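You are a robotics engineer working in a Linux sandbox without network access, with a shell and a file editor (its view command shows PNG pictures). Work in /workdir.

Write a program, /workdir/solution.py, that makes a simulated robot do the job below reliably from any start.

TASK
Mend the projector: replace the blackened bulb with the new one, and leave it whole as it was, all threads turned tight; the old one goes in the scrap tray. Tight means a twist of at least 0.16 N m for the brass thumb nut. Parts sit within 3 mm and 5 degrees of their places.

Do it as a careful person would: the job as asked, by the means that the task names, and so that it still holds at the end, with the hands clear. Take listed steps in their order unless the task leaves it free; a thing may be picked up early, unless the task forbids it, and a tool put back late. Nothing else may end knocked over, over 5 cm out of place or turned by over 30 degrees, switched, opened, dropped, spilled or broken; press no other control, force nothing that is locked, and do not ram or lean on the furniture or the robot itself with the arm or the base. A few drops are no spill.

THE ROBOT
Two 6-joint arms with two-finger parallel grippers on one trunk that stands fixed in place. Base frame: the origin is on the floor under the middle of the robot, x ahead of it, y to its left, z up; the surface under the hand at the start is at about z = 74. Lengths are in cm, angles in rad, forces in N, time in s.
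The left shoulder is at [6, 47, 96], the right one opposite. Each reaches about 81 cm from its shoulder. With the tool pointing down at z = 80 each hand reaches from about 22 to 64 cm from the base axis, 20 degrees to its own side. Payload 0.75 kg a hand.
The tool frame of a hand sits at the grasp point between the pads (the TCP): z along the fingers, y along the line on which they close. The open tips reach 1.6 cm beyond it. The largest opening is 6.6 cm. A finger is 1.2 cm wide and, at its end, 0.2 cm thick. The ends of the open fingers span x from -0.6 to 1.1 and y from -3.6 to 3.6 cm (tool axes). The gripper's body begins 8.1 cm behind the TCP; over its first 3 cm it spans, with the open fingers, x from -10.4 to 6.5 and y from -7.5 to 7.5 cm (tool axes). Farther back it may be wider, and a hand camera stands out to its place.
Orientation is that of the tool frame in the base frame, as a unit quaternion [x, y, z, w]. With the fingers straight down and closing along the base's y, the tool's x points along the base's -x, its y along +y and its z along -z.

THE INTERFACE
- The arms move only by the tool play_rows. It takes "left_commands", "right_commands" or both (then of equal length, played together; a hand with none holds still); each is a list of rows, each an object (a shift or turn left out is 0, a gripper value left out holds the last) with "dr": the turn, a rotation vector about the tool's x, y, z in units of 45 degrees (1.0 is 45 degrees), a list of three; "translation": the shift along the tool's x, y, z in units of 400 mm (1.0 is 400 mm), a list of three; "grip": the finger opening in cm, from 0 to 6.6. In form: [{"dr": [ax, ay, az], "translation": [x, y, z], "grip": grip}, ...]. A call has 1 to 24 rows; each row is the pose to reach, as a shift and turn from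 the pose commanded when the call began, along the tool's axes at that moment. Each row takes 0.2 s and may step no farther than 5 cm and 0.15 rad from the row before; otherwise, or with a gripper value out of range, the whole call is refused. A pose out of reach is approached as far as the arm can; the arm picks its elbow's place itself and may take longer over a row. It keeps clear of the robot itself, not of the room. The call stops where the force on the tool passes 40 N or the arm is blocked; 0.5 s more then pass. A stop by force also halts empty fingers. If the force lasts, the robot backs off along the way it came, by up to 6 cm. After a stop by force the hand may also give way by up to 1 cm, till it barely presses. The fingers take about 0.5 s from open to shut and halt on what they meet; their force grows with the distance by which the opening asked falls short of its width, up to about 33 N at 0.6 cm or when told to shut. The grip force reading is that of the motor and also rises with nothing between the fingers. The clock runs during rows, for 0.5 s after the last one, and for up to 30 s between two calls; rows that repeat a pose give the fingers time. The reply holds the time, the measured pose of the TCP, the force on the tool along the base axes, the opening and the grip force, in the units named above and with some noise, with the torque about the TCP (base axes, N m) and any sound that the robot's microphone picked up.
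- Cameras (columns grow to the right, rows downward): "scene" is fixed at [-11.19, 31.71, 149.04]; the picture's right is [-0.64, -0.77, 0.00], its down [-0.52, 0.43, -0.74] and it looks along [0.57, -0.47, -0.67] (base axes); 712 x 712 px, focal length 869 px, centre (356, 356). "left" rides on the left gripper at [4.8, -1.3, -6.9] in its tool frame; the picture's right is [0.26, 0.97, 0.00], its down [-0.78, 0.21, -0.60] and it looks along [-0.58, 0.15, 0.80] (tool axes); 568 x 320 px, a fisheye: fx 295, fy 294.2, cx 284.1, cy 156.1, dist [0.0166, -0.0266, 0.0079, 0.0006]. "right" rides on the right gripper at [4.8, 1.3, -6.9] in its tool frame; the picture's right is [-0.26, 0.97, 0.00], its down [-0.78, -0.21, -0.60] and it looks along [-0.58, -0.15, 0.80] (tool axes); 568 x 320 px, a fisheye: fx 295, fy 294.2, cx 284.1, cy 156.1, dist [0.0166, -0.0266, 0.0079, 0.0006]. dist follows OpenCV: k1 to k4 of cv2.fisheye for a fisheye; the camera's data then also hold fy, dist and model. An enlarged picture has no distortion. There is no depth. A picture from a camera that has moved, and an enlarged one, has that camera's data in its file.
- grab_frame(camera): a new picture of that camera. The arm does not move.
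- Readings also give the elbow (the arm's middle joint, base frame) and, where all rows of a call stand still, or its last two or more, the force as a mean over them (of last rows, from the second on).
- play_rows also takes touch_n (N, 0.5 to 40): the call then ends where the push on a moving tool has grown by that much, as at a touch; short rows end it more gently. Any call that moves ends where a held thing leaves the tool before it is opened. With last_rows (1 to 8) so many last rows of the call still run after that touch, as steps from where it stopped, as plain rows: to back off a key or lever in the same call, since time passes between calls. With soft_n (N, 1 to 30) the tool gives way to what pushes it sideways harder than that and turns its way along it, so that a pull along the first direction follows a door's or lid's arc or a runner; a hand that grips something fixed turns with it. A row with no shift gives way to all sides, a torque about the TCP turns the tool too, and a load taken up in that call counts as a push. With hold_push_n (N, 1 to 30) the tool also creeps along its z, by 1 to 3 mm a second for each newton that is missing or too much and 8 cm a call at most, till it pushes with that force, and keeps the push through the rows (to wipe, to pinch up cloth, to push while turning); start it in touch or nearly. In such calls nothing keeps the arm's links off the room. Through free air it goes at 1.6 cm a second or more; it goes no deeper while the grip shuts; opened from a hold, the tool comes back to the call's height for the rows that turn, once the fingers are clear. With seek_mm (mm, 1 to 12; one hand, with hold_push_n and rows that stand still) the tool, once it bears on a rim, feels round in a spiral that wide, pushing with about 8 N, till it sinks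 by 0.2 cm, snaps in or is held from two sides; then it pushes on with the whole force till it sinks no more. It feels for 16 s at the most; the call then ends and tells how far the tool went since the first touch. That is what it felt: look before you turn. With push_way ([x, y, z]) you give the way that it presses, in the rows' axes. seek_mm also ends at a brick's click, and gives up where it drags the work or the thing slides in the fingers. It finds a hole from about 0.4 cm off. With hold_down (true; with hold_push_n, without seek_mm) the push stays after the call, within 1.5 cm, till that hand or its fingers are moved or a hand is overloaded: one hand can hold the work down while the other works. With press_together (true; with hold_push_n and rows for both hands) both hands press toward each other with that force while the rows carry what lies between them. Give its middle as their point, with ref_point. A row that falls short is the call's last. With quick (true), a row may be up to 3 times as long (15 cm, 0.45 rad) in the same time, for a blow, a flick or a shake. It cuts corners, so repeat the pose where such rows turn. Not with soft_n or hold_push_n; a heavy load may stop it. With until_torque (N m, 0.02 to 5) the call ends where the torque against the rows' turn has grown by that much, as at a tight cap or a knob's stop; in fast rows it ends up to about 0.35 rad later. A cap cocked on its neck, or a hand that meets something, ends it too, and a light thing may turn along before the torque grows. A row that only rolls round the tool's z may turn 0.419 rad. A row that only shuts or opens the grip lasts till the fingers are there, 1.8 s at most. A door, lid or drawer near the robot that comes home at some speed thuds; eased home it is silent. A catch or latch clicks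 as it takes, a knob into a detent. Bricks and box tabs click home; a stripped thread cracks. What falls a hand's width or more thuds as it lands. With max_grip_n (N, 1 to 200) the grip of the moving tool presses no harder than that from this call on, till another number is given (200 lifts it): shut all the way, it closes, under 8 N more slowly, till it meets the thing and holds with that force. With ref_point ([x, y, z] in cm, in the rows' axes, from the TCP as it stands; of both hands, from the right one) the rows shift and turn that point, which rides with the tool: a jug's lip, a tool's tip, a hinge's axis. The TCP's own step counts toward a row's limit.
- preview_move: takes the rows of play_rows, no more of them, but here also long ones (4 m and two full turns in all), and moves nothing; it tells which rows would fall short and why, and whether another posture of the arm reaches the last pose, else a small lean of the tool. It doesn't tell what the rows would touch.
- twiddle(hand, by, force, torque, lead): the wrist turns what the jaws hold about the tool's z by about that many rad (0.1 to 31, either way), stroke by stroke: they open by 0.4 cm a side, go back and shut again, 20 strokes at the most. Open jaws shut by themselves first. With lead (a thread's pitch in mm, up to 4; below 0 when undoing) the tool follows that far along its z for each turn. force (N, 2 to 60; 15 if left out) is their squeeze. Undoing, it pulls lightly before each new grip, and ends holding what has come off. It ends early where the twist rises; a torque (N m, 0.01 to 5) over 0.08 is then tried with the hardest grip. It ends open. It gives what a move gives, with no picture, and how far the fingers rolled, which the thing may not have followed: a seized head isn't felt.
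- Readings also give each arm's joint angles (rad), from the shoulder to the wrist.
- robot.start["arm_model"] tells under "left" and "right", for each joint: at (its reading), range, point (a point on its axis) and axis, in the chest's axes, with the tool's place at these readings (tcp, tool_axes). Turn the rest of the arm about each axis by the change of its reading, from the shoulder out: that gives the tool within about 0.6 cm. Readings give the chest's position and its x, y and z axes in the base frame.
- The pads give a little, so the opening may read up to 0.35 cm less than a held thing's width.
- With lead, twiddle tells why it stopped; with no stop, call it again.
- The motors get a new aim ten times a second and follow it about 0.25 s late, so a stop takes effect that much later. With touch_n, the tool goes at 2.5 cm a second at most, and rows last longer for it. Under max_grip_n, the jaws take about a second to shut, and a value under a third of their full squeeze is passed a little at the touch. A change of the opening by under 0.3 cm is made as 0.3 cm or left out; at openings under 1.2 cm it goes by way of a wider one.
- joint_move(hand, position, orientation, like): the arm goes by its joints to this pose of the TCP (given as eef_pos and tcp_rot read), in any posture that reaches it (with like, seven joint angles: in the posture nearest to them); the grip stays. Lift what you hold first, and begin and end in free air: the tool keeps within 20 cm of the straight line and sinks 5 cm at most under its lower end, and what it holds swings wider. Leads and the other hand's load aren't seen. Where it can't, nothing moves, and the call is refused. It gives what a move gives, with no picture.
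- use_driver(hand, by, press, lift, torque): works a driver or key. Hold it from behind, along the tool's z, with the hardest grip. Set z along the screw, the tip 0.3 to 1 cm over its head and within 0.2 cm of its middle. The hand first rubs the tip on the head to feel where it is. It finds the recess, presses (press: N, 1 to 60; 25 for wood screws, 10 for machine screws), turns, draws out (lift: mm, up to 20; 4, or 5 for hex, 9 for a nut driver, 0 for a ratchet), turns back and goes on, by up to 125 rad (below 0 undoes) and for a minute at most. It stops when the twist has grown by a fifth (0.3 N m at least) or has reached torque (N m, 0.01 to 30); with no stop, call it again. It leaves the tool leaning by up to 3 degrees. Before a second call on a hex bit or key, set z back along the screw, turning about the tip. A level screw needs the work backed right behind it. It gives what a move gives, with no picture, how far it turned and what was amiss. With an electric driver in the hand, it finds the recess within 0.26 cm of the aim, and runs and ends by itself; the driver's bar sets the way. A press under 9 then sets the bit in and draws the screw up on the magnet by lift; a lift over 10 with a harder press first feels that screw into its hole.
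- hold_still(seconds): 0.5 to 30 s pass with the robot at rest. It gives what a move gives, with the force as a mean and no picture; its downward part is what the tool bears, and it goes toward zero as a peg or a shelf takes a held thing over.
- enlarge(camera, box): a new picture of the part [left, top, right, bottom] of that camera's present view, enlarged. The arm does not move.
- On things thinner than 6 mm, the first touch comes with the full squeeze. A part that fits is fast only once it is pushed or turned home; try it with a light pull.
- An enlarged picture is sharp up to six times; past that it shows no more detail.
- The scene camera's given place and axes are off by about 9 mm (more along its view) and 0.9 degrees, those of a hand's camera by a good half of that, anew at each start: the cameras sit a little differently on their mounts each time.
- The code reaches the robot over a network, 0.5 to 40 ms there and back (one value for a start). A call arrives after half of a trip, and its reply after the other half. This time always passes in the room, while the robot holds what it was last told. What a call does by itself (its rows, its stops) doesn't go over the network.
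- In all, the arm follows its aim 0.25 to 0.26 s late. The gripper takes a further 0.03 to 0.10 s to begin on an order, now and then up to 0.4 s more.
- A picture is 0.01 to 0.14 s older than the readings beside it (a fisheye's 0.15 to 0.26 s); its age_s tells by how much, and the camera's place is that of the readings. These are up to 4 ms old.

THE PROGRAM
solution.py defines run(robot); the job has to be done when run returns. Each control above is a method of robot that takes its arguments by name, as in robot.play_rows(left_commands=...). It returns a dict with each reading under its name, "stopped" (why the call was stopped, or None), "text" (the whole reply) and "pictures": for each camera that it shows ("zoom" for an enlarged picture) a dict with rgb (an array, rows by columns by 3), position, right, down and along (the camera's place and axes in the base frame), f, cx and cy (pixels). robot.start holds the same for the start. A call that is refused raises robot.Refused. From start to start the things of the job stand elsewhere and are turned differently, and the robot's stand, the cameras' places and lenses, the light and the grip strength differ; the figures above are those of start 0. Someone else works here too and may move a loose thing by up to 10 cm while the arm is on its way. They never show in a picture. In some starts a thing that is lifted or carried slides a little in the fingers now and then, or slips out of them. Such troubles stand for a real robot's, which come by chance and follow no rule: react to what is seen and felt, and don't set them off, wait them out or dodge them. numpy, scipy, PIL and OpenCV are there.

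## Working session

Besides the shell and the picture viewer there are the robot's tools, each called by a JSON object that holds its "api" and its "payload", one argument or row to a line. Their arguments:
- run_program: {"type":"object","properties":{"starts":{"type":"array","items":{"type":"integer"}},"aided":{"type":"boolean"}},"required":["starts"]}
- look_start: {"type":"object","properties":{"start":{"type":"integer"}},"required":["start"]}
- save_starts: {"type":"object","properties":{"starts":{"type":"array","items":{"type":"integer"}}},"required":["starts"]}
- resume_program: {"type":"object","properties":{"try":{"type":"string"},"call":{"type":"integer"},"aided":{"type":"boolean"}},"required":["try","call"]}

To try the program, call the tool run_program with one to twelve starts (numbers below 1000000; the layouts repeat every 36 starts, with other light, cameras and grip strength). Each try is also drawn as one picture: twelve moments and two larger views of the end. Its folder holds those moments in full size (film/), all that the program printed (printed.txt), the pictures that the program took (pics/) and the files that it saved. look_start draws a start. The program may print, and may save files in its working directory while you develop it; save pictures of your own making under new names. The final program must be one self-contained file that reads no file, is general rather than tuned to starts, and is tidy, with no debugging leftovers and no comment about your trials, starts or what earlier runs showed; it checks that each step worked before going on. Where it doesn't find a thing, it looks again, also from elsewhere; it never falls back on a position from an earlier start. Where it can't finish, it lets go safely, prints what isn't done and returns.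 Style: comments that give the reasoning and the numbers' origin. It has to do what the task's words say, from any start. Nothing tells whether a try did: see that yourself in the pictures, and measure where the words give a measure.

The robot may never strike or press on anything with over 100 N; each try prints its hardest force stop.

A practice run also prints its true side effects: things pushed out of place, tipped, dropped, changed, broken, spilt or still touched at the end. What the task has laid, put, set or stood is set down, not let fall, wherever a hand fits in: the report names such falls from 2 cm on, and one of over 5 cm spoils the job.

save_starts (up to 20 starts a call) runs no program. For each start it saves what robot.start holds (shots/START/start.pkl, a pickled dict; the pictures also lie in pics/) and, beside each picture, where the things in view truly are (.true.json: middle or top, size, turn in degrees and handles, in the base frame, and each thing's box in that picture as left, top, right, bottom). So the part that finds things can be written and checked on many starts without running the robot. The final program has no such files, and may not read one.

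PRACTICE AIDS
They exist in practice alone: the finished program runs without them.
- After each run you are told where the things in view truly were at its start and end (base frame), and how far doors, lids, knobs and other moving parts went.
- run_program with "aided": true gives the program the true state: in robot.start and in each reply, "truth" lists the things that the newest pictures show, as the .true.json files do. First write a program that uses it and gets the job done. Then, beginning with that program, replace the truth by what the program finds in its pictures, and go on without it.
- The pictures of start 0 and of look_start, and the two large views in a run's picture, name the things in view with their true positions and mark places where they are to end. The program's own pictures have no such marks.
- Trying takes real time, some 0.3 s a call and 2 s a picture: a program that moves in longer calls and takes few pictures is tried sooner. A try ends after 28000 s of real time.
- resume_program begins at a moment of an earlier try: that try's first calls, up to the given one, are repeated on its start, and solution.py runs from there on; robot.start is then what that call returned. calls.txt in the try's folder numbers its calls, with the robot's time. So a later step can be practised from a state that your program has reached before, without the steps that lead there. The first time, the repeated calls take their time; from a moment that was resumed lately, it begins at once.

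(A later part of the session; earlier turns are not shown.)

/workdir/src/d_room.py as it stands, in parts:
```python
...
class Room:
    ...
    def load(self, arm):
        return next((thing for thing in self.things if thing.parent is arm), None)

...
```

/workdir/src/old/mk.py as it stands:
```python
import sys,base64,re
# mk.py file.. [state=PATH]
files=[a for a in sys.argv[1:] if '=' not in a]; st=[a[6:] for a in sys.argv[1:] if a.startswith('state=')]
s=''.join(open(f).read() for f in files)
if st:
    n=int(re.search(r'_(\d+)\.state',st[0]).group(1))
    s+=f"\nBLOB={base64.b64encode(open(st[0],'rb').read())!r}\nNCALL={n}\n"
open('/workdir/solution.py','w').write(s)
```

```bash
cd /workdir; cat src/f_job.py src/z_dev.py src/mk.py
```

```text
# ------------------------------------------------------------------ the job

STROKE = 2.85  # the last joint turns the nut between these readings, plus and minus
THREAD = 0.78  # cm that the nut rises till it is off, at a pitch of 1 mm


class Job(Handler):
    """The steps. Each goes on from whatever state it finds, so that it can be called again after trouble."""

    def recall(self, *things):
        for thing in things:
            if thing.lost:
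                self.find(thing)

    def holder(self, thing):
        return thing.parent if thing.parent in self.arms else None

    def seats(self, thing):
        seat = [(0.0, self.projector.T @ thing.seat)]
        return seat if thing is self.cover else spins(seat)

    # The nut.

    def round_nut(self, arm, roll, above=0.0):
        """The most upright pose with the pads round the nut and the last joint at the reading roll; and its lean."""
        point = apply(self.nut.T, (0, 0, 0.5 + above))
        home = heading(arm.shoulder - point)
        for lean in np.arange(0, 30, 0.5) * DEG:
            frame = pose(tipped(home, lean), point)
            q = arm.posture(frame @ pads_at((0, 0, 0), home + np.pi, CENTRED))
            if q is not None:
                return frame @ pads_at((0, 0, 0), home + np.pi - arm.clockwise * (roll - q[5]), CENTRED), lean
        return None, np.inf

    def come_to_nut(self, way):
        """Brings the fingers of the better placed arm round the nut, ready to turn it (way 1 tightens)."""
        self.recall(self.projector)
        arm = min(self.arms, key=lambda arm: self.round_nut(arm, 0)[1] + (1.5 * DEG if arm.side == "right" else 0))
        roll = -way * arm.clockwise * STROKE
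        self.rest(self.other(arm))
        self.travel(arm, self.round_nut(arm, roll, 1 + HOVER)[0])
        if not self.sight(self.look(arm, OPEN), self.nut, 2.0):
            self.projector.lost = True
            raise Trouble("the projector is not where it was")
        arm.grip(GRASPS["nut"][0].opening)
        arm.move(self.round_nut(arm, roll, 1.5)[0])
        self.sight(self.look(arm), self.nut, 0.4)
        arm.settle(self.round_nut(arm, roll, 1.5)[0], across=0.1)
        if arm.advance(self.round_nut(arm, roll)[0], 0.5) > 0.45:
            raise Trouble("the fingers met something short of the nut")
        return arm

    def grip_nut(self, arm, squeeze):
        """Centres the pads on the nut, so that they do not shove the projector, and shuts them."""
        if not self.sight(self.look(arm), self.nut, 0.5):
            self.projector.lost = True
            raise Trouble("the nut is not where it was")
        arm.settle(self.round_nut(arm, arm.q[5])[0], across=0.06)
        self.pinch(arm, self.nut, GRASPS["nut"][0], squeeze)

    def nut_height(self):
        return self.nut.local[2, 3] - self.cover.local[2, 3]

    def turn_nut(self, arm, angle, **options):
        """Turns the gripped nut by an angle (above 0 tightens), and reckons how far that moved it along the stud."""
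        before = arm.q[5]
        stopped = arm.spin(before + angle * arm.clockwise, **options)
        turns = (arm.q[5] - before) * arm.clockwise / (2 * np.pi)
        self.nut.local[2, 3] += np.clip(self.nut_height() - 0.1 * turns, 0, THREAD) - self.nut_height()
        return stopped

    def wind_back(self, arm, way):
        arm.grip(GRASPS["nut"][0].opening)
        arm.roll(-way * arm.clockwise * STROKE)

    def unscrew(self):
        nut = self.nut
        if nut.parent is not self.projector:
            return
        arm = self.come_to_nut(-1)
        for stroke in range(16):
            # Only breaking it loose takes a hard grip; a light one drags the projector less.
            self.grip_nut(arm, 26 if self.nut_height() < 0.1 else nut.squeeze)
            self.turn_nut(arm, -STROKE - arm.q[5] * arm.clockwise)
            if self.nut_height() > THREAD - 0.02:
                # A pull of 1 cm makes about 6 N: too little to lift the projector by a nut that still holds.
                start = arm.T
                arm.move(shift(0, 0, 1.0) @ start, 2.0, False)
                if arm.T[2, 3] - start[2, 3] > 0.65:
                    nut.local[2, 3] += arm.T[2, 3] - start[2, 3]
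                    return self.lift(arm, nut)
                arm.move(start, 2.0, False)
            self.wind_back(arm, -1)
        raise Trouble("the nut does not come off")

    # Cover, glass and nut, off and on.

    def park(self, thing, wish):
        if thing.parent is None:
            return self.recall(thing)
        self.recall(self.projector)
        spots = self.spots(thing, wish)
        goals = spots[:150] if thing is self.cover else spins(spots, 30)
        if not self.holder(thing):
            self.take(self.plan(thing, GRASPS[thing.name], goals), thing)
        arm = self.holder(thing)
        self.set_down(arm, self.carry(arm, goals, HOVER))

    def put_back(self, thing, leeway):
        projector = self.projector
        self.recall(projector, thing)
        if not self.holder(thing):
            plan = self.plan(thing, GRASPS[thing.name], self.seats(thing), thing.lift)
            if plan.arm and thing is not self.nut:
                # The load will hide the seat, so the empty hand looks at it first, from where it will let go.
                _, goal = self.cheapest(plan.arm, thing, self.seats(thing), plan.grasp, thing.lift)
                self.rest(self.other(plan.arm))
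                self.travel(plan.arm, shift(0, 0, 6.5) @ goal @ plan.grasp.T)
                self.sight_projector(plan.arm, True)
            self.take(plan, thing)
        arm = self.holder(thing)
        goal = inv(projector.T) @ self.carry(arm, self.seats(thing), thing.lift)
        if thing is self.nut:
            self.sight_projector(arm, True)
        self.insert(arm, goal, leeway)
        self.let_go(arm, thing.grasp)

    def sight_projector(self, arm, needed):
        if not self.sight(self.look(arm, OPEN), self.projector, 1.5) and needed:
            self.projector.lost = True
            raise Trouble("the projector is not where it was")

    # The bulbs.

    def hold_down(self, arm):
        """Presses the lamp plate beside the stud with shut fingers. Unheld, the projector lifts at 11 N."""
        home, solids, options = heading(arm.shoulder - self.projector.T[:3, 3]), self.obstacles(), []
        for x, lean, swing, yaw in itertools.product((-1.5, 1.5), (35, 43, 50, 57), (-30, -15, 0, 15, 30), range(0, 360, 30)):
            T = pose(tipped(home + swing * DEG, lean * DEG) @ tool_down(yaw * DEG), apply(self.projector.T, (x, -0.75, 0))) @ shift(*-PAD)
            T = shift(0, 0, self.projector.T[2, 3] + 0.6 - apply(T, finger_pair(0))[:, 2].min()) @ T
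            # The other hand will need the room over the bulb.
            room = np.hypot(*(apply(T, BODY) - self.old.T[:3, 3])[:, :2].T).min()
            if room > 7:
                options.append((self.strain(arm, T, 0, solids, 14) + 25 / room, T))
        cost, T = min(options, key=lambda option: option[0], default=(np.inf, None))
        if cost == np.inf:
            raise Trouble(f"the {arm.side} hand cannot hold the projector down")
        local = inv(self.projector.T) @ T
        self.rest(self.other(arm))
        self.travel(arm, T @ shift(0, 0, -6))
        self.sight_projector(arm, False)
        arm.grip(0, 5)
        arm.move(shift(0, 0, 0.6) @ self.projector.T @ local, 4.0)
        arm.settle(shift(0, 0, 0.6) @ self.projector.T @ local, across=0.12)
        if arm.advance(shift(0, 0, -1.5) @ self.projector.T @ local) < 0.2:
            raise Trouble("the fingers did not meet the lamp plate")
        self.pressing = arm
        arm.push(-14)

    def stop_pressing(self):
        arm, self.pressing = self.pressing, None
        if arm:
            arm.push(0)
            arm.move(shift(0, 0, 1) @ arm.T, 2.0, False)
            arm.move(arm.T @ shift(0, 0, -5), 5.0, False)

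    def pull_old(self):
        bulb, grasps = self.old, GRASPS["standing bulb"]
        if bulb.parent is not self.projector:
            return
        self.recall(self.projector, self.tray)
        goals = spins(self.sloping(self.tray_places()), 20)
        puller = self.plan(bulb, grasps, goals).arm or self.plan(bulb, grasps).arm or self.arms[0]
        self.hold_down(self.other(puller))
        plan = self.plan(bulb, grasps, goals)
        self.approach(plan if plan.arm else self.plan(bulb, grasps), bulb)
        self.pinch(puller, bulb, grasps[0], 28)
        start, seated = puller.T, inv(puller.T) @ bulb.T
        for force in range(8, 37, 4):
            puller.push(force)
            if puller.T[2, 3] - start[2, 3] > 1.6:
                break
        else:
            puller.push(0)
            raise Trouble("the old bulb does not come out")
        bulb.parent, bulb.local = puller, pinched(seated)
        puller.move(shift(0, 0, max(bulb.lift, puller.T[2, 3] - start[2, 3])) @ start, 4.0, False)
        self.stop_pressing()
        self.check_load(puller)

    def relay(self, bulb, grasps, goals, lift):
        """Lays a bulb where a hand can take it on to the goals."""
        stations = self.way_stations(bulb, grasps, goals, lift)
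        if not self.holder(bulb):
            plan = self.plan(bulb, GRASPS["lying bulb"], spins(stations))
            # The leaflet mostly stands well behind its bound, and it is light.
            if plan.arm is None:
                self.leaflet_x += 3
                plan = self.plan(bulb, GRASPS["lying bulb"], spins(stations))
            self.take(plan, bulb)
        arm = self.holder(bulb)
        self.set_down(arm, self.carry(arm, spins(stations) + spins(self.sloping(stations), 20), HOVER))
        self.recall(bulb)

    def scrap_old(self):
        bulb, tray = self.old, self.tray
        self.recall(tray, bulb)
        for _ in range(3):
            if not self.holder(bulb):
                if self.in_tray(bulb.T):
                    return
                plan = self.plan(bulb, GRASPS["lying bulb"], spins(self.tray_places()))
                self.take(plan, bulb)
            arm = self.holder(bulb)
            goals = spins(self.tray_places()) + spins(self.sloping(self.tray_places()))
            if self.cheapest(arm, bulb, goals, bulb.grasp._replace(T=inv(bulb.local)), HOVER)[1] is None:
                self.relay(bulb, GRASPS["lying bulb"], spins(self.tray_places()), HOVER)
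                continue
            goal = inv(tray.T) @ self.carry(arm, goals, HOVER + 1.5)
            if not self.sight(self.look(arm), tray, 1.5):
                self.find(tray)
                goals = spins(self.tray_places()) + spins(self.sloping(self.tray_places()))
                goal = inv(tray.T) @ self.carry(arm, goals, HOVER + 1.5)
            self.set_down(arm, tray.T @ goal)
            self.recall(bulb)
        if not self.in_tray(bulb.T):
            raise Trouble("the old bulb is not in the tray")

    def stand_new(self):
        bulb, grasps, projector = self.new, GRASPS["bulb to stand"], self.projector
        self.recall(projector, bulb)
        if not self.holder(bulb):
            plan = self.plan(bulb, grasps, self.seats(bulb), bulb.lift)
            # At this cost the fingers would pass within about 2 mm of something.
            if plan.cost > 6:
                self.relay(bulb, grasps, self.seats(bulb), bulb.lift)
                plan = self.plan(bulb, grasps, self.seats(bulb), bulb.lift)
            self.take(plan, bulb)
        arm = self.holder(bulb)
        goal = inv(projector.T) @ self.carry(arm, self.seats(bulb), bulb.lift)
        self.sight_projector(arm, True)
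        self.insert(arm, goal, 0.9)
        self.let_go(arm, bulb.grasp)

    def press_new(self):
        bulb = self.new
        self.recall(self.projector)
        plan = self.plan(bulb, GRASPS["standing bulb"])
        self.approach(plan, bulb)
        self.pinch(plan.arm, bulb, plan.grasp, 28)
        self.link.heard = ""
        for force in range(8, 33, 4):
            plan.arm.push(-force)
            if "click" in self.link.heard:
                break
        plan.arm.push(0)
        self.let_go(plan.arm, plan.grasp)
        if "click" not in self.link.heard:
            raise Trouble("the new bulb did not click")
        bulb.local = bulb.seat

    def tighten(self):
        raise Trouble("not written")

    # The whole.

    def recover(self):
        """After trouble: empty hands open a little and back off, and a load is raised."""
        self.stop_pressing()
        for arm in self.arms:
            if arm.T[2, 3] < 95:
                if self.load(arm) is None:
                    arm.grip(min(arm.width + 1.2, OPEN))
                arm.move(shift(0, 0, 1.5) @ arm.T if self.load(arm) else arm.T @ shift(0, 0, -4), 3.0, False)

    def steps(self):
        nut, cover, glass = self.nut, self.cover, self.glass
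        # The parts are set down at the board's far end, out of the way of bulbs and tray.
        return [("find the projector", self.survey),
                ("find the tray and the new bulb", lambda: self.recall(self.tray, self.new)),
                ("unscrew the nut", self.unscrew),
                ("set the nut aside", lambda: self.park(nut, (-6, 36))),
                ("set the cover aside", lambda: self.park(cover, (6, 30))),
                ("set the heat glass aside", lambda: self.park(glass, (-6, 29))),
                ("pull the old bulb", self.pull_old),
                ("lay the old bulb in the tray", self.scrap_old),
                ("stand the new bulb in the socket", self.stand_new),
                ("press the new bulb home", self.press_new),
                ("put the heat glass back", lambda: self.put_back(glass, 0.3)),
                ("put the cover back", lambda: self.put_back(cover, 0.35)),
                ("put the nut on the stud", lambda: self.put_back(nut, 0.92)),
                ("turn the nut tight", self.tighten)]


# ---- development only
import pickle, time as _time, copyreg, traceback
np.set_printoptions(precision=2, suppress=True, linewidth=200)
LOG = []; OFFSET = [0]; JOB = [None]; TRUTH = {}
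def say(*a):
    with open('trace.txt', 'a') as f: print(f'[{len(LOG) + OFFSET[0]} {JOB[0].link.reading["time_s"] if JOB[0] and JOB[0].link.reading else 0:.0f}s]', *a, file=f)
_call = Link.call
def _logged(self, name, **kw):
    r = _call(self, name, **kw)
    d = dict(r); d['pictures'] = {c: {k: v for k, v in p.items() if k != 'rgb'} for c, p in r.get('pictures', {}).items()}
    d['est'] = {a.side: dict(T=a.T, q=a.q.copy(), mount=a.mount.copy(), width=a.width, aim=a.aim.copy()) for a in self.arms}
    d['extra'] = []
    if d['pictures']: d['things'] = [(t.name, None if t.local is None else t.T, getattr(t.parent, 'name', None) or getattr(t.parent, 'side', None)) for t in JOB[0].things]
    LOG.append((name, kw, d))
    for t in r.get('truth') or []:
        if 'centre' in t: TRUTH[t['name']] = (t, len(LOG))
    if r.get('stopped'): say('STOP', name, r['stopped'])
    for l in r['text'].splitlines():
        if l.startswith('heard'): say(l)
    return r
Link.call = _logged
NAMES = {'projector': ('projector', (0, 9.8, 2.6)), 'cover': ('louvred cover', (0, 2.8, -4.9)), 'nut': ('brass thumb nut', (0, 0, .75)), 'heat glass': ('green heat glass', (0, 0, -4.3)),
         'old bulb': ('blackened bulb', (0, 0, 0)), 'new bulb': ('new bulb', (0, 0, 0)), 'tray': ('scrap tray', (0, 0, 1.1))}
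def vs_truth(th, T=None):
    n, c = NAMES[th.name]; T = th.T if T is None else T
    if n not in TRUTH or TRUTH[n][1] < len(LOG) or not hasattr(JOB[0], 'origin'): return ''
    t = TRUTH[n][0]; p = np.array(t['centre']) - JOB[0].origin
    return f"TRUE {p} y{t['yaw']:.0f} t{t['tilt']} err {apply(T, c) - p}"
def brief(T): return f"{T[:3, 3]} rot {rotvec(T[:3, :3]) / DEG}"
def wrap(cls, name, after):
    f = getattr(cls, name)
    def g(self, *a, **k):
        t = _time.process_time(); r = f(self, *a, **k); after(self, r, _time.process_time() - t, *a, **k); return r
    setattr(cls, name, g)
def _note(th, fit, tag):
    for e in LOG[::-1]:
        if e[2]['pictures']: e[2]['extra'].append((th.name, fit.T, fit.good, fit.shown, fit.score, tag)); break
def _match(self, fit, dt, th, view, start, half, sigma):
    _note(th, fit, 'match'); say(' match', th.name, 'OK' if fit.sure else 'NO', fit.good, fit.shown, f'{fit.score:.2f}', 'd', between(start, fit.T)[3:], between(start, fit.T)[:3] / DEG, vs_truth(th, fit.T))
wrap(Room, 'match', _match)
_fit = Room.fit; LAST = [None]
def _fit2(self, th, *a, **k):
    fit = _fit(self, th, *a, **k); LAST[0] = max([fit] + ([LAST[0]] if LAST[0] else []), key=lambda f: f.good * f.score); return fit
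Room.fit = _fit2
_sl = Room.sight_load
def _sight_load(self, arm):
    th = self.load(arm); before = th.local; LAST[0] = None; r = _sl(self, arm); fit = LAST[0]; _note(th, fit, 'load'); d = between(before, th.local)
    say(' load', th.name, 'OK' if r else 'NO', fit.good, fit.shown, f'{fit.score:.2f}', 'd', d[3:], d[:3] / DEG, 'w', arm.width, vs_truth(th)); return r
Room.sight_load = _sight_load
wrap(Room, 'sight', lambda s, r, dt, view, th, half: th.parent and say(' seated', th.name, th.local[:3, 3] - th.seat[:3, 3], vs_truth(th)))
wrap(Room, 'search', lambda s, r, dt, view, th, c: say('search', th.name, r, c, f'{dt:.1f}s', brief(th.T) if r else ''))
wrap(Room, 'place_camera', lambda s, r, dt, view, half: say('camera', f'{dt:.1f}s', r and (r.good, r.shown, between(view.T, r.T)[3:], between(view.T, r.T)[:3] / DEG)))
wrap(Room, 'calibrate', lambda s, r, dt, arm, half: say('calibrated', arm.side, r, arm.faults / DEG, arm.base[:3, 3], 'resid', [np.linalg.norm(between(f.T, arm.true(q) @ arm.mount)[3:]).round(2).item() for q, f, _ in arm.sightings]))
wrap(Arm, 'measure_mount', lambda s, r, dt: say('mount', s.side, r, s.mount[:3, 3]))
wrap(Room, 'travel', lambda s, r, dt, arm, T: say('travel', arm.side, T[:3, 3], 'q', arm.q, 'err', between(T, arm.T)[3:], f'{dt:.1f}s'))
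wrap(Arm, 'advance', lambda s, r, dt, T, step=0.3: say(' advance', s.side, T[:3, 3], f'short {r:.2f}', 'F', s.force, 'err', between(T, s.T)[3:]))
wrap(Arm, 'push', lambda s, r, dt, force, **k: say(' push', s.side, force, 'at', s.T[:3, 3], 'F', s.force, 'w', s.width))
wrap(Arm, 'spin', lambda s, r, dt, reading, *a, **k: say(' spun', s.side, f'{s.q[5]:.3f} lag {s.aim[5] - s.q[5]:.3f}', 'F', s.force, 'M', s.torque, 'w', s.width))
wrap(Handler, 'pinch', lambda s, r, dt, arm, th, g, sq: say('pinch', th.name, arm.width, 'pad in thing', apply(inv(th.T) @ arm.T, PAD)))
wrap(Handler, 'plan', lambda s, r, dt, th, *a: say('plan', th.name, f'{r.cost:.1f} {dt:.1f}s', r.arm and (r.arm.side, f'lean {angle_between(r.grasp.T[:3, 2], -EZ) / DEG:.0f}', apply(r.grasp.T, PAD))))
def dump(): pickle.dump(LOG, open('log.pkl', 'wb'))
def save_state(name, obj):
    link = obj.link
    robot, reading, link.robot, link.reading = link.robot, link.reading, None, None
    import io, zlib
    class P(pickle.Pickler):
        def reducer_override(self, o):
            if isinstance(o, (Grasp, Plan)): return (type(o), tuple(o))
            if isinstance(o, Thing): return (copyreg._reconstructor, (type(o), object, None), {k: v for k, v in o.__dict__.items() if k in ('name', 'parent', 'local', 'grasp', 'lost')})
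            if globals().get(type(o).__name__) is type(o) and not isinstance(o, type): return (copyreg._reconstructor, (type(o), object, None), o.__dict__)
            return NotImplemented
        def persistent_id(self, o):
            if isinstance(o, type) and globals().get(o.__name__) is o: return o.__name__
            if isinstance(o, np.ndarray) and o.size > 50000: return (o.shape, o.dtype.str)
    f = io.BytesIO(); P(f).dump(obj); open(f'{name}_{len(LOG) + OFFSET[0]}.state', 'wb').write(zlib.compress(f.getvalue()))
    link.robot, link.reading = robot, reading
def load_state(robot, blob, n):
    import io, zlib, base64
    class U(pickle.Unpickler):
        def persistent_load(self, p): return globals()[p] if isinstance(p, str) else np.zeros(p[0], p[1])
    job = U(io.BytesIO(zlib.decompress(base64.b64decode(blob)))).load()
    for t, fresh in zip(job.things, make_things()):
        for k, v in fresh.__dict__.items(): t.__dict__.setdefault(k, v)
    job.link.robot = robot; job.link.reading = robot.start; OFFSET[0] = n
    return job
def run(robot):
    job = JOB[0] = load_state(robot, BLOB, NCALL) if 'BLOB' in globals() else Job(robot)
    for t in robot.start.get('truth') or []:
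        if 'nut' in t['name'] and 'centre' in t and not hasattr(job, 'origin'): job.origin = np.array(t['centre']) * [1, 1, 0]
    try:
        for i, (name, step) in enumerate(job.steps()):
            if i < getattr(job, 'next_step', 0): continue
            if i >= globals().get('UNTIL', 99): break
            job.next_step = i; save_state(f's{i}', job); say('=====', i, name); dump()
            for attempt in range(globals().get('ATTEMPTS', 3)):
                try: step(); break
                except Trouble as e:
                    say('TROUBLE', e); print('trouble', name, e); job.recover()
            else: return
        job.next_step = i; save_state(f's{i}', job)
    except Exception: say(traceback.format_exc()); raise
    finally: dump()
import sys,base64,re
# mk.py [extra files] [state=PATH] [UNTIL=n] [ATTEMPTS=n] [final]
args=sys.argv[1:]
files=[f'/workdir/src/{f}.py' for f in ('a_geo','b_arm','c_things','d_room','e_job','f_job')+(() if 'final' in args else ('z_dev',))]+[a for a in args if a.endswith('.py')]
s=''.join(open(f).read() for f in files)
for a in args:
    if a.startswith('state='):
        n=int(re.search(r'_(\d+)\.state',a).group(1)); s+=f"\nBLOB={base64.b64encode(open(a[6:],'rb').read())!r}\nNCALL={n}\n"
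    elif '=' in a: s+=a+'\n'
compile(s,'solution.py','exec'); open('/workdir/solution.py','w').write(s)
```

```bash
cd /workdir; cat dev/v.py dev/q1.py dev/sheet.py; ls runs/014_start1
```

```text
import sys,pickle,json,glob,time,numpy as np,cv2
from PIL import Image
for _f in ('a_geo','b_arm','c_things','d_room','e_job','f_job'):
    try: exec(compile(open(f'/workdir/src/{_f}.py').read(),_f,'exec'))
    except FileNotFoundError: pass
np.set_printoptions(precision=2,suppress=True,linewidth=200)
def shots(run,only=None):
    L=pickle.load(open(f'/workdir/runs/{run}/log.pkl','rb'))
    fs=[f for f in sorted(glob.glob(f'/workdir/runs/{run}/pics/*.png'),key=lambda f:int(f.split('/')[-1].split('_')[0])) if '/000_' not in f]
    cs=[(i+1,n,kw,d) for i,(n,kw,d) in enumerate(L) if d['pictures']]
    out={}
    for f,(i,n,kw,d) in zip(fs[-len(cs):],cs):
        k=int(f.split('/')[-1].split('_')[0])
        if only and k not in only: continue
        p=dict(list(d['pictures'].values())[0]); p['rgb']=np.array(Image.open(f).convert('RGB'))
        v=View(p); v.rgb=p['rgb']; v.cam=kw['camera']; v.call=i; v.est=d['est']; v.truth=d.get('truth'); v.kind=n; v.extra=d.get('extra')
        if v.cam!='scene':
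            e=d['est'][v.cam]; v.T=e['T']@e['mount']
            if n=='grab_frame':
                a=Arm.__new__(Arm); a.lens=v; a.width=e['width']; a.mount=e['mount']; v.mask=a.finger_mask()
        out[k]=v
    return out
def bright(v,g=0.6): return (255*(v.rgb/255.)**g).astype(np.uint8)
def draw(im,v,P,col=(0,255,255),s=1,r=1,T=None):
    for u in v.project(P,T):
        if np.all(np.abs(u)<5000): cv2.circle(im,tuple(int(x) for x in (u+.5)*s*16-8),int(r*16),col,-1,cv2.LINE_AA,4)
def sheet(ims,cols,name='a',q=88):
    h=max(i.shape[0] for i in ims); w=max(i.shape[1] for i in ims); rows=(len(ims)+cols-1)//cols
    S=np.zeros((rows*h,cols*w,3),np.uint8)
    for k,i in enumerate(ims): S[k//cols*h:k//cols*h+i.shape[0],k%cols*w:k%cols*w+i.shape[1]]=i
    Image.fromarray(S).save(f'/workdir/pics/{name}.jpg',quality=q)
def label(im,t): cv2.putText(im,str(t),(3,13),0,0.45,(0,255,0),1,cv2.LINE_AA); return im
class FakeRobot:
    class Refused(Exception): pass
    def __init__(s,n): s.start=pickle.load(open(f'/workdir/shots/{n}/start.pkl','rb'))
def truths(s):
    T={}
    for c in ['scene','left','right']:
        for t in json.load(open(f'/workdir/shots/{s}/pics/000_{c}.true.json'))['things']:
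            if 'centre' in t: T[t['name']]=t
    return T
exec(open('/workdir/dev/v.py').read())
def setup(state):
    room=Room(FakeRobot(0))
    if state>=1: room.nut.local=None; room.nut.parent=None
    if state>=2: room.cover.local=None; room.cover.parent=None
    if state>=3: room.glass.local=None; room.glass.parent=None
    if state>=4: room.old.local=None; room.old.parent=None
    return room
def show(room,v,th,fit,tag):
    im=cv2.resize(bright(v),None,fx=1,fy=1,interpolation=cv2.INTER_CUBIC)
    E=moved(fit.T,room.visible(th,fit.T,v.T[:3,3]))
    m,n,ok,seen=find_edges(v,E,v.T,2); r=np.abs(((v.project(E[:,:3])-m)*n).sum(1)); g=ok&(r<1.2)
    draw(im,v,E[g,:3],(0,255,0),1,1); draw(im,v,E[seen&~g,:3],(255,0,255),1,1)
    return label(im,f'{tag} {fit.good}/{fit.shown} {fit.score:.2f}')
if __name__=='__main__':
  ims=[]
  for run,items in (('011_start0',[(20,0),(25,0),(177,1)]),('012_start0',[(218,2),(228,2),(237,2),(259,3),(266,3),(278,3)]),('013_start0',[(324,4),(337,4),(349,4)])):
    V=shots(run,[k for k,_ in items])
    for k,st in items:
        v=V[k]; room=setup(st); t=time.time()
        fit=room.match(room.projector,v,room.projector.T,1.0,room.projector.spread)
        print(k,fit.good,fit.shown,round(fit.score,2),between(room.projector.T,fit.T)*np.r_[[1/DEG]*3,1,1,1],round(time.time()-t,2))
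        ims.append(show(room,v,room.projector,fit,k))
  sheet(ims,3)
import sys,glob
from PIL import Image,ImageDraw
def sheet(fs,cols,w,out='/workdir/pics/a.jpg'):
    ims=[Image.open(f).convert('RGB') for f in fs]
    h=int(w*min(i.height/i.width for i in ims))
    W=Image.new('RGB',(cols*w,h*((len(ims)+cols-1)//cols)))
    for k,(i,f) in enumerate(zip(ims,fs)):
        s=min(w/i.width,h/i.height); i=i.resize((int(i.width*s),int(i.height*s)),Image.LANCZOS)
        ImageDraw.Draw(i).text((3,3),f.split('/')[-1][:-4],fill=(0,255,0))
        W.paste(i,((k%cols)*w,(k//cols)*h))
    W.save(out,quality=88)
if __name__=='__main__': sheet(sys.argv[3:],int(sys.argv[1]),int(sys.argv[2]))
calls.txt
film
film.png
log.pkl
pics
printed.txt
s0_0.state
s1_46.state
s2_55.state
solution.py
trace.txt
```

```bash
cd /workdir; python3 src/mk.py UNTIL=13 ATTEMPTS=2
```

```text
(no output)
```

{"api": "run_program", "payload": {
  "starts": [1,6,18,20],
  "aided": true
}}

```text
start 1: the program ran to its end; ended at 197 s after 104 calls; force stops 0; side effects: none; picture: runs/015_start1/film.png
truly, at the start (base frame, cm): louvred cover middle [36.7, 7.9, 84.3], turned -90.0 degrees; new bulb middle [28.4, -7.2, 76.3], turned -7.0 degrees; brass thumb nut middle [36.7, 5.1, 89.9], turned -90.0 degrees; scrap tray top [36.7, -12.8, 75.4], turned -90.0 degrees; projector middle [36.7, 14.9, 82.6], turned -90.0 degrees; scrap tray middle [36.7, -12.8, 76.1], turned -90.0 degrees; short lap board middle [36.7, 13.5, 75.4], turned -90.0 degrees
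truly, at the end (base frame, cm): louvred cover middle [36.7, 7.9, 84.3], turned -90.0 degrees; new bulb middle [28.4, -7.2, 76.3], turned -7.0 degrees; brass thumb nut middle [36.6, 5.1, 90.1], turned -158.0 degrees; scrap tray top [36.7, -12.8, 75.4], turned -90.0 degrees; projector middle [36.7, 14.9, 82.6], turned -90.0 degrees; short lap board middle [36.7, 13.5, 75.4], turned -90.0 degrees; scrap tray middle [36.7, -12.8, 76.1], turned -90.0 degrees; projector leaflet middle [63.9, 4.6, 87.3], turned -76.0 degrees
trouble unscrew the nut play_rows was refused: row 1 steps farther than a row can; nothing moved
trouble unscrew the nut play_rows was refused: row 1 steps farther than a row can; nothing moved

start 6: the program ran to its end; ended at 160 s after 84 calls; force stops 0; side effects: none; picture: runs/015_start6/film.png
truly, at the start (base frame, cm): louvred cover middle [41.7, -2.1, 84.3], turned -90.0 degrees; new bulb middle [36.7, -13.1, 76.2], turned -38.0 degrees; brass thumb nut middle [41.7, -4.9, 89.9], turned -90.0 degrees; scrap tray top [41.7, -22.8, 75.4], turned -90.0 degrees; projector middle [41.7, 4.9, 82.6], turned -90.0 degrees; short lap board middle [41.7, 3.5, 75.4], turned -90.0 degrees; scrap tray middle [41.7, -22.8, 76.1], turned -90.0 degrees
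truly, at the end (base frame, cm): louvred cover middle [41.7, -2.1, 84.3], turned -90.0 degrees; new bulb middle [36.7, -13.1, 76.2], turned -38.0 degrees; brass thumb nut middle [41.7, -4.9, 90.1], turned -164.0 degrees; scrap tray top [41.7, -22.8, 75.4], turned -90.0 degrees; projector middle [41.7, 4.9, 82.6], turned -90.0 degrees; short lap board middle [41.7, 3.5, 75.4], turned -90.0 degrees; scrap tray middle [41.7, -22.8, 76.1], turned -90.0 degrees; projector leaflet middle [68.8, -8.4, 87.3], turned -98.0 degrees
trouble unscrew the nut play_rows was refused: row 1 steps farther than a row can; nothing moved
trouble unscrew the nut play_rows was refused: row 1 steps farther than a row can; nothing moved

start 18: the program crashed; ended at 157 s after 82 calls; force stops 0; side effects: lamp cover is still touched; picture: runs/015_start18/film.png
truly, at the start (base frame, cm): louvred cover middle [51.7, 12.9, 84.3], turned -90.0 degrees; new bulb middle [50.8, 4.3, 76.2], turned -91.0 degrees; brass thumb nut middle [51.7, 10.1, 89.9], turned -90.0 degrees; scrap tray top [54.2, -9.1, 75.4], turned 33.0 degrees; projector middle [51.7, 19.9, 82.6], turned -90.0 degrees; scrap tray middle [54.2, -9.1, 76.1], turned 33.0 degrees; short lap board middle [51.7, 18.5, 75.4], turned -90.0 degrees
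truly, at the end (base frame, cm): louvred cover middle [51.0, 12.8, 84.3], turned -92.0 degrees; new bulb middle [50.8, 4.3, 76.2], turned -91.0 degrees; brass thumb nut middle [50.8, 10.0, 90.0], turned -131.0 degrees; scrap tray top [54.2, -9.1, 75.4], turned 33.0 degrees; projector middle [51.2, 19.8, 82.6], turned -92.0 degrees; short lap board middle [51.7, 18.5, 75.4], turned -90.0 degrees; scrap tray middle [54.2, -9.1, 76.1], turned 33.0 degrees; projector leaflet middle [80.5, 14.1, 87.3], turned -99.0 degrees
trouble unscrew the nut play_rows was refused: row 1 steps farther than a row can; nothing moved
Traceback (most recent call last):
  File "solution.py", line 756, in call
    reply = getattr(self.robot, name)(**arguments)
Refused: row 1 steps farther than a row can; nothing moved

During handling of the above exception, another exception occurred:

Traceback (most recent call last):
  File "solution.py", line 1834, in run
    try: step(); break
         ~~~~^^
  File "solution.py", line 1537, in unscrew
    self.wind_back(arm, -1)
    ~~~~~~~~~~~~~~^^^^^^^^^
  File "solution.py", line 1518, in wind_back
    arm.roll(-way * arm.clockwise * STROKE)
    ~~~~~~~~^^^^^^^^^^^^^^^^^^^^^^^^^^^^^^^
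  File "solution.py", line 728, in roll
    self.play([np.r_[self.aim[:5], reading]])
    ~~~~~~~~~^^^^^^^^^^^^^^^^^^^^^^^^^^^^^^^^
  File "solution.py", line 625, in play
    stopped = self.link.call("play_rows", **{self.side + "_commands": rows}, **options)["stopped"]
              ~~~~~~~~~~~~~~^^^^^^^^^^^^^^^^^^^^^^^^^^^^^^^^^^^^^^^^^^^^^^^^^^^^^^^^^^^
  File "solution.py", line 1747, in _logged
    r = _call(self, name, **kw)
  File "solution.py", line 758, in call
    raise Trouble(f"{name} was refused: {refusal}")
<run_path>.Trouble: play_rows was refused: row 1 steps farther than a row can; nothing moved

During handling of the above exception, another exception occurred:

Traceback (most recent call last):
  File "solution.py", line 1836, in run
    say('TROUBLE', e); print('trouble', name, e); job.recover()
                                                  ~~~~~~~~~~~^^
  File "solution.py", line 1718, in recover
    arm.move(shift(0, 0, 1.5) @ arm.T if self.load(arm) else arm.T @ shift(0, 0, -4), 3.0, False)
    ~~~~~~~~^^^^^^^^^^^^^^^^^^^^^^^^^^^^^^^^^^^^^^^^^^^^^^^^^^^^^^^^^^^^^^^^^^^^^^^^^^^^^^^^^^^^^
  File "solution.py", line 682, in move
    raise Trouble(f"the {self.side} arm cannot reach {np.round(T[:3, 3], 1)}")
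<run_path>.Trouble: the left arm cannot reach [-1.   0.5 95. ]

start 20: the program ran to its end; ended at 195 s after 105 calls; force stops 0; side effects: none; picture: runs/015_start20/film.png
truly, at the start (base frame, cm): louvred cover middle [36.7, 17.9, 84.3], turned -90.0 degrees; new bulb middle [47.2, 8.9, 76.0], turned -35.0 degrees; brass thumb nut middle [36.7, 15.1, 89.9], turned -90.0 degrees; scrap tray top [39.4, -3.8, 75.4], turned -84.0 degrees; scrap tray middle [39.4, -3.8, 76.1], turned -84.0 degrees; projector middle [36.7, 24.9, 82.6], turned -90.0 degrees; projector leaflet middle [60.1, 34.2, 87.3], turned -84.0 degrees; short lap board middle [36.7, 23.5, 75.4], turned -90.0 degrees
truly, at the end (base frame, cm): louvred cover middle [36.7, 18.0, 84.3], turned -90.0 degrees; new bulb middle [47.2, 8.9, 76.0], turned -36.0 degrees; brass thumb nut middle [36.6, 15.1, 90.1], turned -166.0 degrees; scrap tray top [39.4, -3.8, 75.4], turned -84.0 degrees; projector middle [36.7, 24.9, 82.6], turned -90.0 degrees; short lap board middle [36.7, 23.5, 75.4], turned -90.0 degrees; scrap tray middle [39.4, -3.8, 76.1], turned -84.0 degrees; projector leaflet middle [60.1, 34.2, 87.3], turned -84.0 degrees
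trouble unscrew the nut play_rows was refused: row 1 steps farther than a row can; nothing moved
trouble unscrew the nut play_rows was refused: row 1 steps farther than a row can; nothing moved
```

```bash
cd /workdir; for s in 1 18 20; do echo "=== $s"; sed -n '/===== 2/,$p' runs/015_start$s/trace.txt | cut -c1-200 | head -40; done; python3 - <<'E'
import pickle
L=pickle.load(open('runs/015_start18/log.pkl','rb'))
for i,(n,kw,d) in enumerate(L[-12:]):
    print(n, {k:(len(v) if isinstance(v,list) else v) for k,v in kw.items()}, d.get('left_contact_force'), d.get('left_wrist_torque'), d.get('left_gripper_width'))
E
grep -n "roll" -r src/old/*.py | head -20
```

```text
=== 1
[55 110s] ===== 2 unscrew the nut
[56 119s] travel right [-10.77 -54.37 106.15] q [-0.08 -0.52  2.06 -0.04  1.62 -0.08] err [-0.16  0.2   0.26] 0.0s
[58 127s] travel left [-0.33  0.23 94.71] q [ 0.97  0.64  1.   -0.08  1.55 -2.84] err [-0.16 -0.12  0.11] 0.1s
[59 127s]  match projector OK 163 201 0.91 d [-0.07 -0.18 -0.05] [-0.07  0.02 -0.24] TRUE [ 0.   9.8 82.6] y-90 t0 err [-0.03 -0.18 -0.06]
[59 127s]  seated nut [-0.02  0.02  0.01] TRUE [ 0.   0.  89.9] y-90 t0 err [-0.09 -0.15  0.02]
[62 130s]  match projector OK 101 144 0.93 d [ 0.04  0.17 -0.17] [-0.17  0.16  0.3 ] TRUE [ 0.   9.8 82.6] y-90 t0 err [-0.03 -0.   -0.2 ]
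[62 130s]  seated nut [-0.02  0.02  0.02] TRUE [ 0.   0.  89.9] y-90 t0 err [-0.02  0.04 -0.1 ]
[68 137s]  advance left [-0.35  0.27 91.06] short 0.22 F [ 1.5 -0.7  1.8] err [ 0.12 -0.08  0.21]
[69 137s]  match projector OK 84 128 0.83 d [ 0.01  0.05 -0.02] [0.04 0.1  0.09] TRUE [ 0.   9.8 82.6] y-90 t0 err [-0.03  0.04 -0.01]
[69 137s]  seated nut [-0.02  0.02 -0.06] TRUE [ 0.   0.  89.9] y-90 t0 err [-0.01  0.06 -0.03]
[75 143s] pinch nut 2.51 pad in thing [-0.1   0.06  0.52]
[77 153s]  spun left 2.850 lag 0.003 F [-0.1  0.6  2.4] M [-0.03  0.08 -0.03] w 2.51
[78 154s] TROUBLE play_rows was refused: row 1 steps farther than a row can; nothing moved
[83 169s] travel left [-0.33  0.29 94.72] q [ 0.96  0.64  1.01 -0.07  1.55 -2.85] err [-0.01  0.05 -0.33] 0.1s
[85 170s]  match projector OK 162 197 0.92 d [-0.04 -0.04 -0.01] [-0.07  0.08 -0.18] TRUE [ 0.   9.8 82.6] y-90 t0 err [-0.04  0.01 -0.02]
[85 170s]  seated nut [-0.04  0.02  0.02] TRUE [ 0.  0. 90.] y-123 t0 err [-0.08  0.04 -0.04]
[88 174s]  match projector OK 109 149 0.90 d [ 0.03 -0.05 -0.12] [-0.09  0.09  0.12] TRUE [ 0.   9.8 82.6] y-90 t0 err [-0.03 -0.04 -0.13]
[88 174s]  seated nut [-0.02  0.03 -0.02] TRUE [ 0.  0. 90.] y-123 t0 err [-0.03  0.   -0.19]
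[93 178s]  advance left [-0.35  0.23 91.07] short 0.17 F [ 0.3 -0.6  1.9] err [ 0.04 -0.09  0.17]
[94 178s]  match projector OK 93 130 0.79 d [-0.    0.06 -0.  ] [ 0.02  0.07 -0.28] TRUE [ 0.   9.8 82.6] y-90 t0 err [ 0.01  0.01 -0.  ]
[94 178s]  seated nut [-0.03  0.03 -0.02] TRUE [ 0.  0. 90.] y-123 t0 err [-0.04  0.04 -0.07]
[97 182s] pinch nut 2.5 pad in thing [0.05 0.   0.4 ]
[99 192s]  spun left 2.845 lag 0.006 F [-0.4  1.5  3.1] M [-0.17 -0.02 -0.03] w 2.5
[100 193s] TROUBLE play_rows was refused: row 1 steps farther than a row can; nothing moved
=== 18
[58 118s] ===== 2 unscrew the nut
[60 129s] travel left [-0.46  0.22 94.67] q [ 0.65  0.92  0.48  0.07  1.69 -2.85] err [-0.06 -0.   -0.3 ] 0.1s
[61 129s]  match projector OK 138 180 0.96 d [ 0.09 -0.02  0.02] [ 0.03 -0.06 -0.77] TRUE [ 0.   9.8 82.6] y-90 t0 err [ 0.22 -0.02  0.03]
[61 129s]  seated nut [0. 0. 0.] TRUE [ 0.   0.  89.9] y-90 t0 err [ 0.08 -0.02  0.07]
[64 132s]  match projector OK 106 144 0.94 d [-0.04 -0.02 -0.05] [-0.09  0.    0.67] TRUE [ 0.   9.8 82.6] y-90 t0 err [ 0.07 -0.04 -0.07]
[64 132s]  seated nut [0. 0. 0.] TRUE [ 0.   0.  89.9] y-90 t0 err [ 0.05 -0.02 -0.  ]
[70 138s]  advance left [-0.36  0.16 91.14] short -0.19 F [ 3.6 -2.3 13.1] err [-0.04  0.04 -0.19]
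[71 138s]  match projector OK 92 128 0.87 d [0.08 0.03 0.  ] [ 0.12 -0.14 -0.14] TRUE [ 0.   9.8 82.6] y-90 t0 err [ 0.16 -0.01  0.02]
[71 138s]  seated nut [-0.04  0.02 -0.01] TRUE [ 0.   0.  89.9] y-90 t0 err [ 0.06 -0.01  0.04]
[77 145s] pinch nut 2.45 pad in thing [-0.31  0.09  0.42]
[79 155s]  spun left 2.838 lag 0.012 F [-11.1   7.4   1.9] M [-0.04 -0.17 -0.02] w 2.43
[80 156s] TROUBLE play_rows was refused: row 1 steps farther than a row can; nothing moved
[81 157s] Traceback (most recent call last):
  File "solution.py", line 756, in call
    reply = getattr(self.robot, name)(**arguments)
           ~~~~~~~~~~~~^^
Refused: row 1 steps farther than a row can; nothing moved

During handling of the above exception, another exception occurred:

Traceback (most recent call last):
  File "solution.py", line 1834, in run
    try: step(); break
         ~~~~^^
  File "solution.py", line 1537, in unscrew
    self.wind_back(arm, -1)
    ~~~~~~~~~~~~~~^^^^^^^^^
  File "solution.py", line 1518, in wind_back
    arm.roll(-way * arm.clockwise * STROKE)
    ~~~~~~~~^^^^^^^^^^^^^^^^^^^^^^^^^^^^^^^
  File "solution.py", line 728, in roll
    self.play([np.r_[self.aim[:5], reading]])
    ~~~~~~~~~^^^^^^^^^^^^^^^^^^^^^^^^^^^^^^^^
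  File "solution.py", line 625, in play
    stopped = self.link.call("play_rows", **{self.side + "_commands": rows}, **options)["stopped"]
              ~~~~~~~~~~~~~~^^^^^^^^^^^^^^^^^^^^^^^^^^^^^^^^^^^^^^^^^^^^^^^^^^^^^^^^^^^
=== 20
[64 121s] ===== 2 unscrew the nut
[66 132s] travel left [-0.36  0.17 94.71] q [ 0.79  0.32  1.51  0.03  1.34 -2.85] err [0.09 0.12 0.15] 0.1s
[67 132s]  match projector OK 166 206 0.94 d [0.11 0.02 0.02] [ 0.12 -0.15  0.06] TRUE [ 0.   9.8 82.6] y-90 t0 err [0.09 0.01 0.04]
[67 132s]  seated nut [-0.05  0.01 -0.02] TRUE [ 0.   0.  89.9] y-90 t0 err [0.04 0.   0.05]
[70 135s]  match projector OK 132 171 0.88 d [-0.03 -0.   -0.02] [ 0.11 -0.17 -0.06] TRUE [ 0.   9.8 82.6] y-90 t0 err [ 0.07  0.01 -0.01]
[70 135s]  seated nut [-0.09  0.04 -0.05] TRUE [ 0.   0.  89.9] y-90 t0 err [-0.04  0.03 -0.03]
[75 139s]  advance left [-0.4   0.2  91.13] short 0.01 F [-0.4  0.2  1.8] err [0.05 0.05 0.01]
[76 139s]  match projector OK 90 139 0.86 d [0.05 0.   0.01] [ 0.1  -0.36  0.13] TRUE [ 0.   9.8 82.6] y-90 t0 err [0.09 0.02 0.02]
[76 139s]  seated nut [-0.09  0.05 -0.1 ] TRUE [ 0.   0.  89.9] y-90 t0 err [-0.03  0.06 -0.05]
[77 141s] pinch nut 2.49 pad in thing [-0.03  0.01  0.45]
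[79 151s]  spun left 2.843 lag 0.003 F [ 1.7 -2.   4.5] M [-0.13 -0.3  -0.06] w 2.44
[80 152s] TROUBLE play_rows was refused: row 1 steps farther than a row can; nothing moved
[85 167s] travel left [-0.41  0.22 94.71] q [ 0.79  0.33  1.51  0.03  1.34 -2.85] err [-0.1   0.01 -0.34] 0.1s
[87 168s]  match projector OK 154 203 0.91 d [ 0.01 -0.01  0.08] [-0.09 -0.14 -0.1 ] TRUE [ 0.   9.8 82.6] y-90 t0 err [0.12 0.01 0.06]
[87 168s]  seated nut [-0.12 -0.02 -0.01] TRUE [ 0.  0. 90.] y-133 t0 err [-0.01  0.    0.01]
[90 172s]  match projector OK 132 169 0.91 d [-0.01  0.02  0.05] [-0.06 -0.13  0.  ] TRUE [ 0.   9.8 82.6] y-90 t0 err [0.11 0.03 0.04]
[90 172s]  seated nut [-0.12 -0.03 -0.01] TRUE [ 0.  0. 90.] y-133 t0 err [-0.03  0.01 -0.01]
[95 177s]  advance left [-0.39  0.18 91.24] short -0.03 F [ 0.9 -0.4  2.3] err [ 0.02  0.02 -0.03]
[96 177s]  match projector OK 94 142 0.77 d [-0.03  0.07  0.01] [ 0.15 -0.22  0.1 ] TRUE [ 0.   9.8 82.6] y-90 t0 err [0.05 0.09 0.03]
[96 177s]  seated nut [-0.12 -0.06 -0.06] TRUE [ 0.  0. 90.] y-133 t0 err [-0.07  0.01 -0.1 ]
[98 180s] pinch nut 2.44 pad in thing [-0.08  0.08  0.55]
[100 190s]  spun left 2.841 lag 0.008 F [-1.7  0.8  7.8] M [-0.21 -0.19 -0.08] w 2.44
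[101 191s] TROUBLE play_rows was refused: row 1 steps farther than a row can; nothing moved
play_rows {'left_commands': 1} [3.6, -2.3, 13.1] [0.36, 0.07, 0.04] 4.21
grab_frame {'camera': 'left'} None None None
play_rows {'left_commands': 2} [-6.7, 6.1, 0.5] [-0.04, -0.1, 0.02] 4.2
play_rows {'left_commands': 2} [1.2, -2.0, 1.1] [0.03, 0.11, 0.0] 4.2
play_rows {'left_commands': 2} [6.0, -5.3, 2.9] [-0.02, -0.13, -0.02] 4.18
play_rows {'left_commands': 2} [8.1, -5.9, 6.3] [0.18, 0.11, -0.04] 4.2
play_rows {'left_commands': 2} [5.4, -4.6, 4.2] [0.08, -0.04, -0.01] 4.19
play_rows {'left_commands': 2, 'max_grip_n': 26.0} [-3.8, 2.7, 0.1] [-0.06, 0.03, 0.05] 2.45
play_rows {'left_commands': 22} [11.6, -10.3, 7.1] [0.06, 0.09, -0.05] 2.43
play_rows {'left_commands': 22} [-11.1, 7.4, 1.9] [-0.04, -0.17, -0.02] 2.43
play_rows {'left_commands': 2} [-1.8, 1.4, 6.5] [-0.05, 0.03, 0.01] 4.23
play_rows {'left_commands': 2} [-8.6, 6.7, -1.4] [-0.08, -0.06, 0.0] 5.43
src/old/b_arm.py:52:        # The tool's z is the last joint's axis; rounding in the model must not make a roll wobble.
src/old/b_arm.py:299:            most = 0.41 if np.abs(aim - last)[:5].max() < 1e-9 else 0.14  # a plain roll may be faster
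src/old/b_arm.py:353:    def roll(self, angle, step=0.4, grip=None, **options):
src/old/x2.py:11:    T = pose(tool_down(-90 * DEG), (0, 0, 93.3)); L.move(T, 5); L.roll(-2.9)
src/old/x2.py:18:        r = L.spin(2.9, PAD); say('rolled', (L.q - q1) * 1000, r['left_wrist_torque'], r['left_contact_force'], w, L.width, r['time_s'])
src/old/x2.py:22:        L.grip(4.2); L.roll(-2.9); z = t['centre'][2] - 0.72
src/old/x2.py:25:    L.roll(0.5); L.move(pose(tool_down(0), (0, 8, 99))); L.look(); L.move(pose(tool_down(0), (-5, 36, 99))); L.move(pose(tool_down(0), (-5, 36, 79))); L.look()
```

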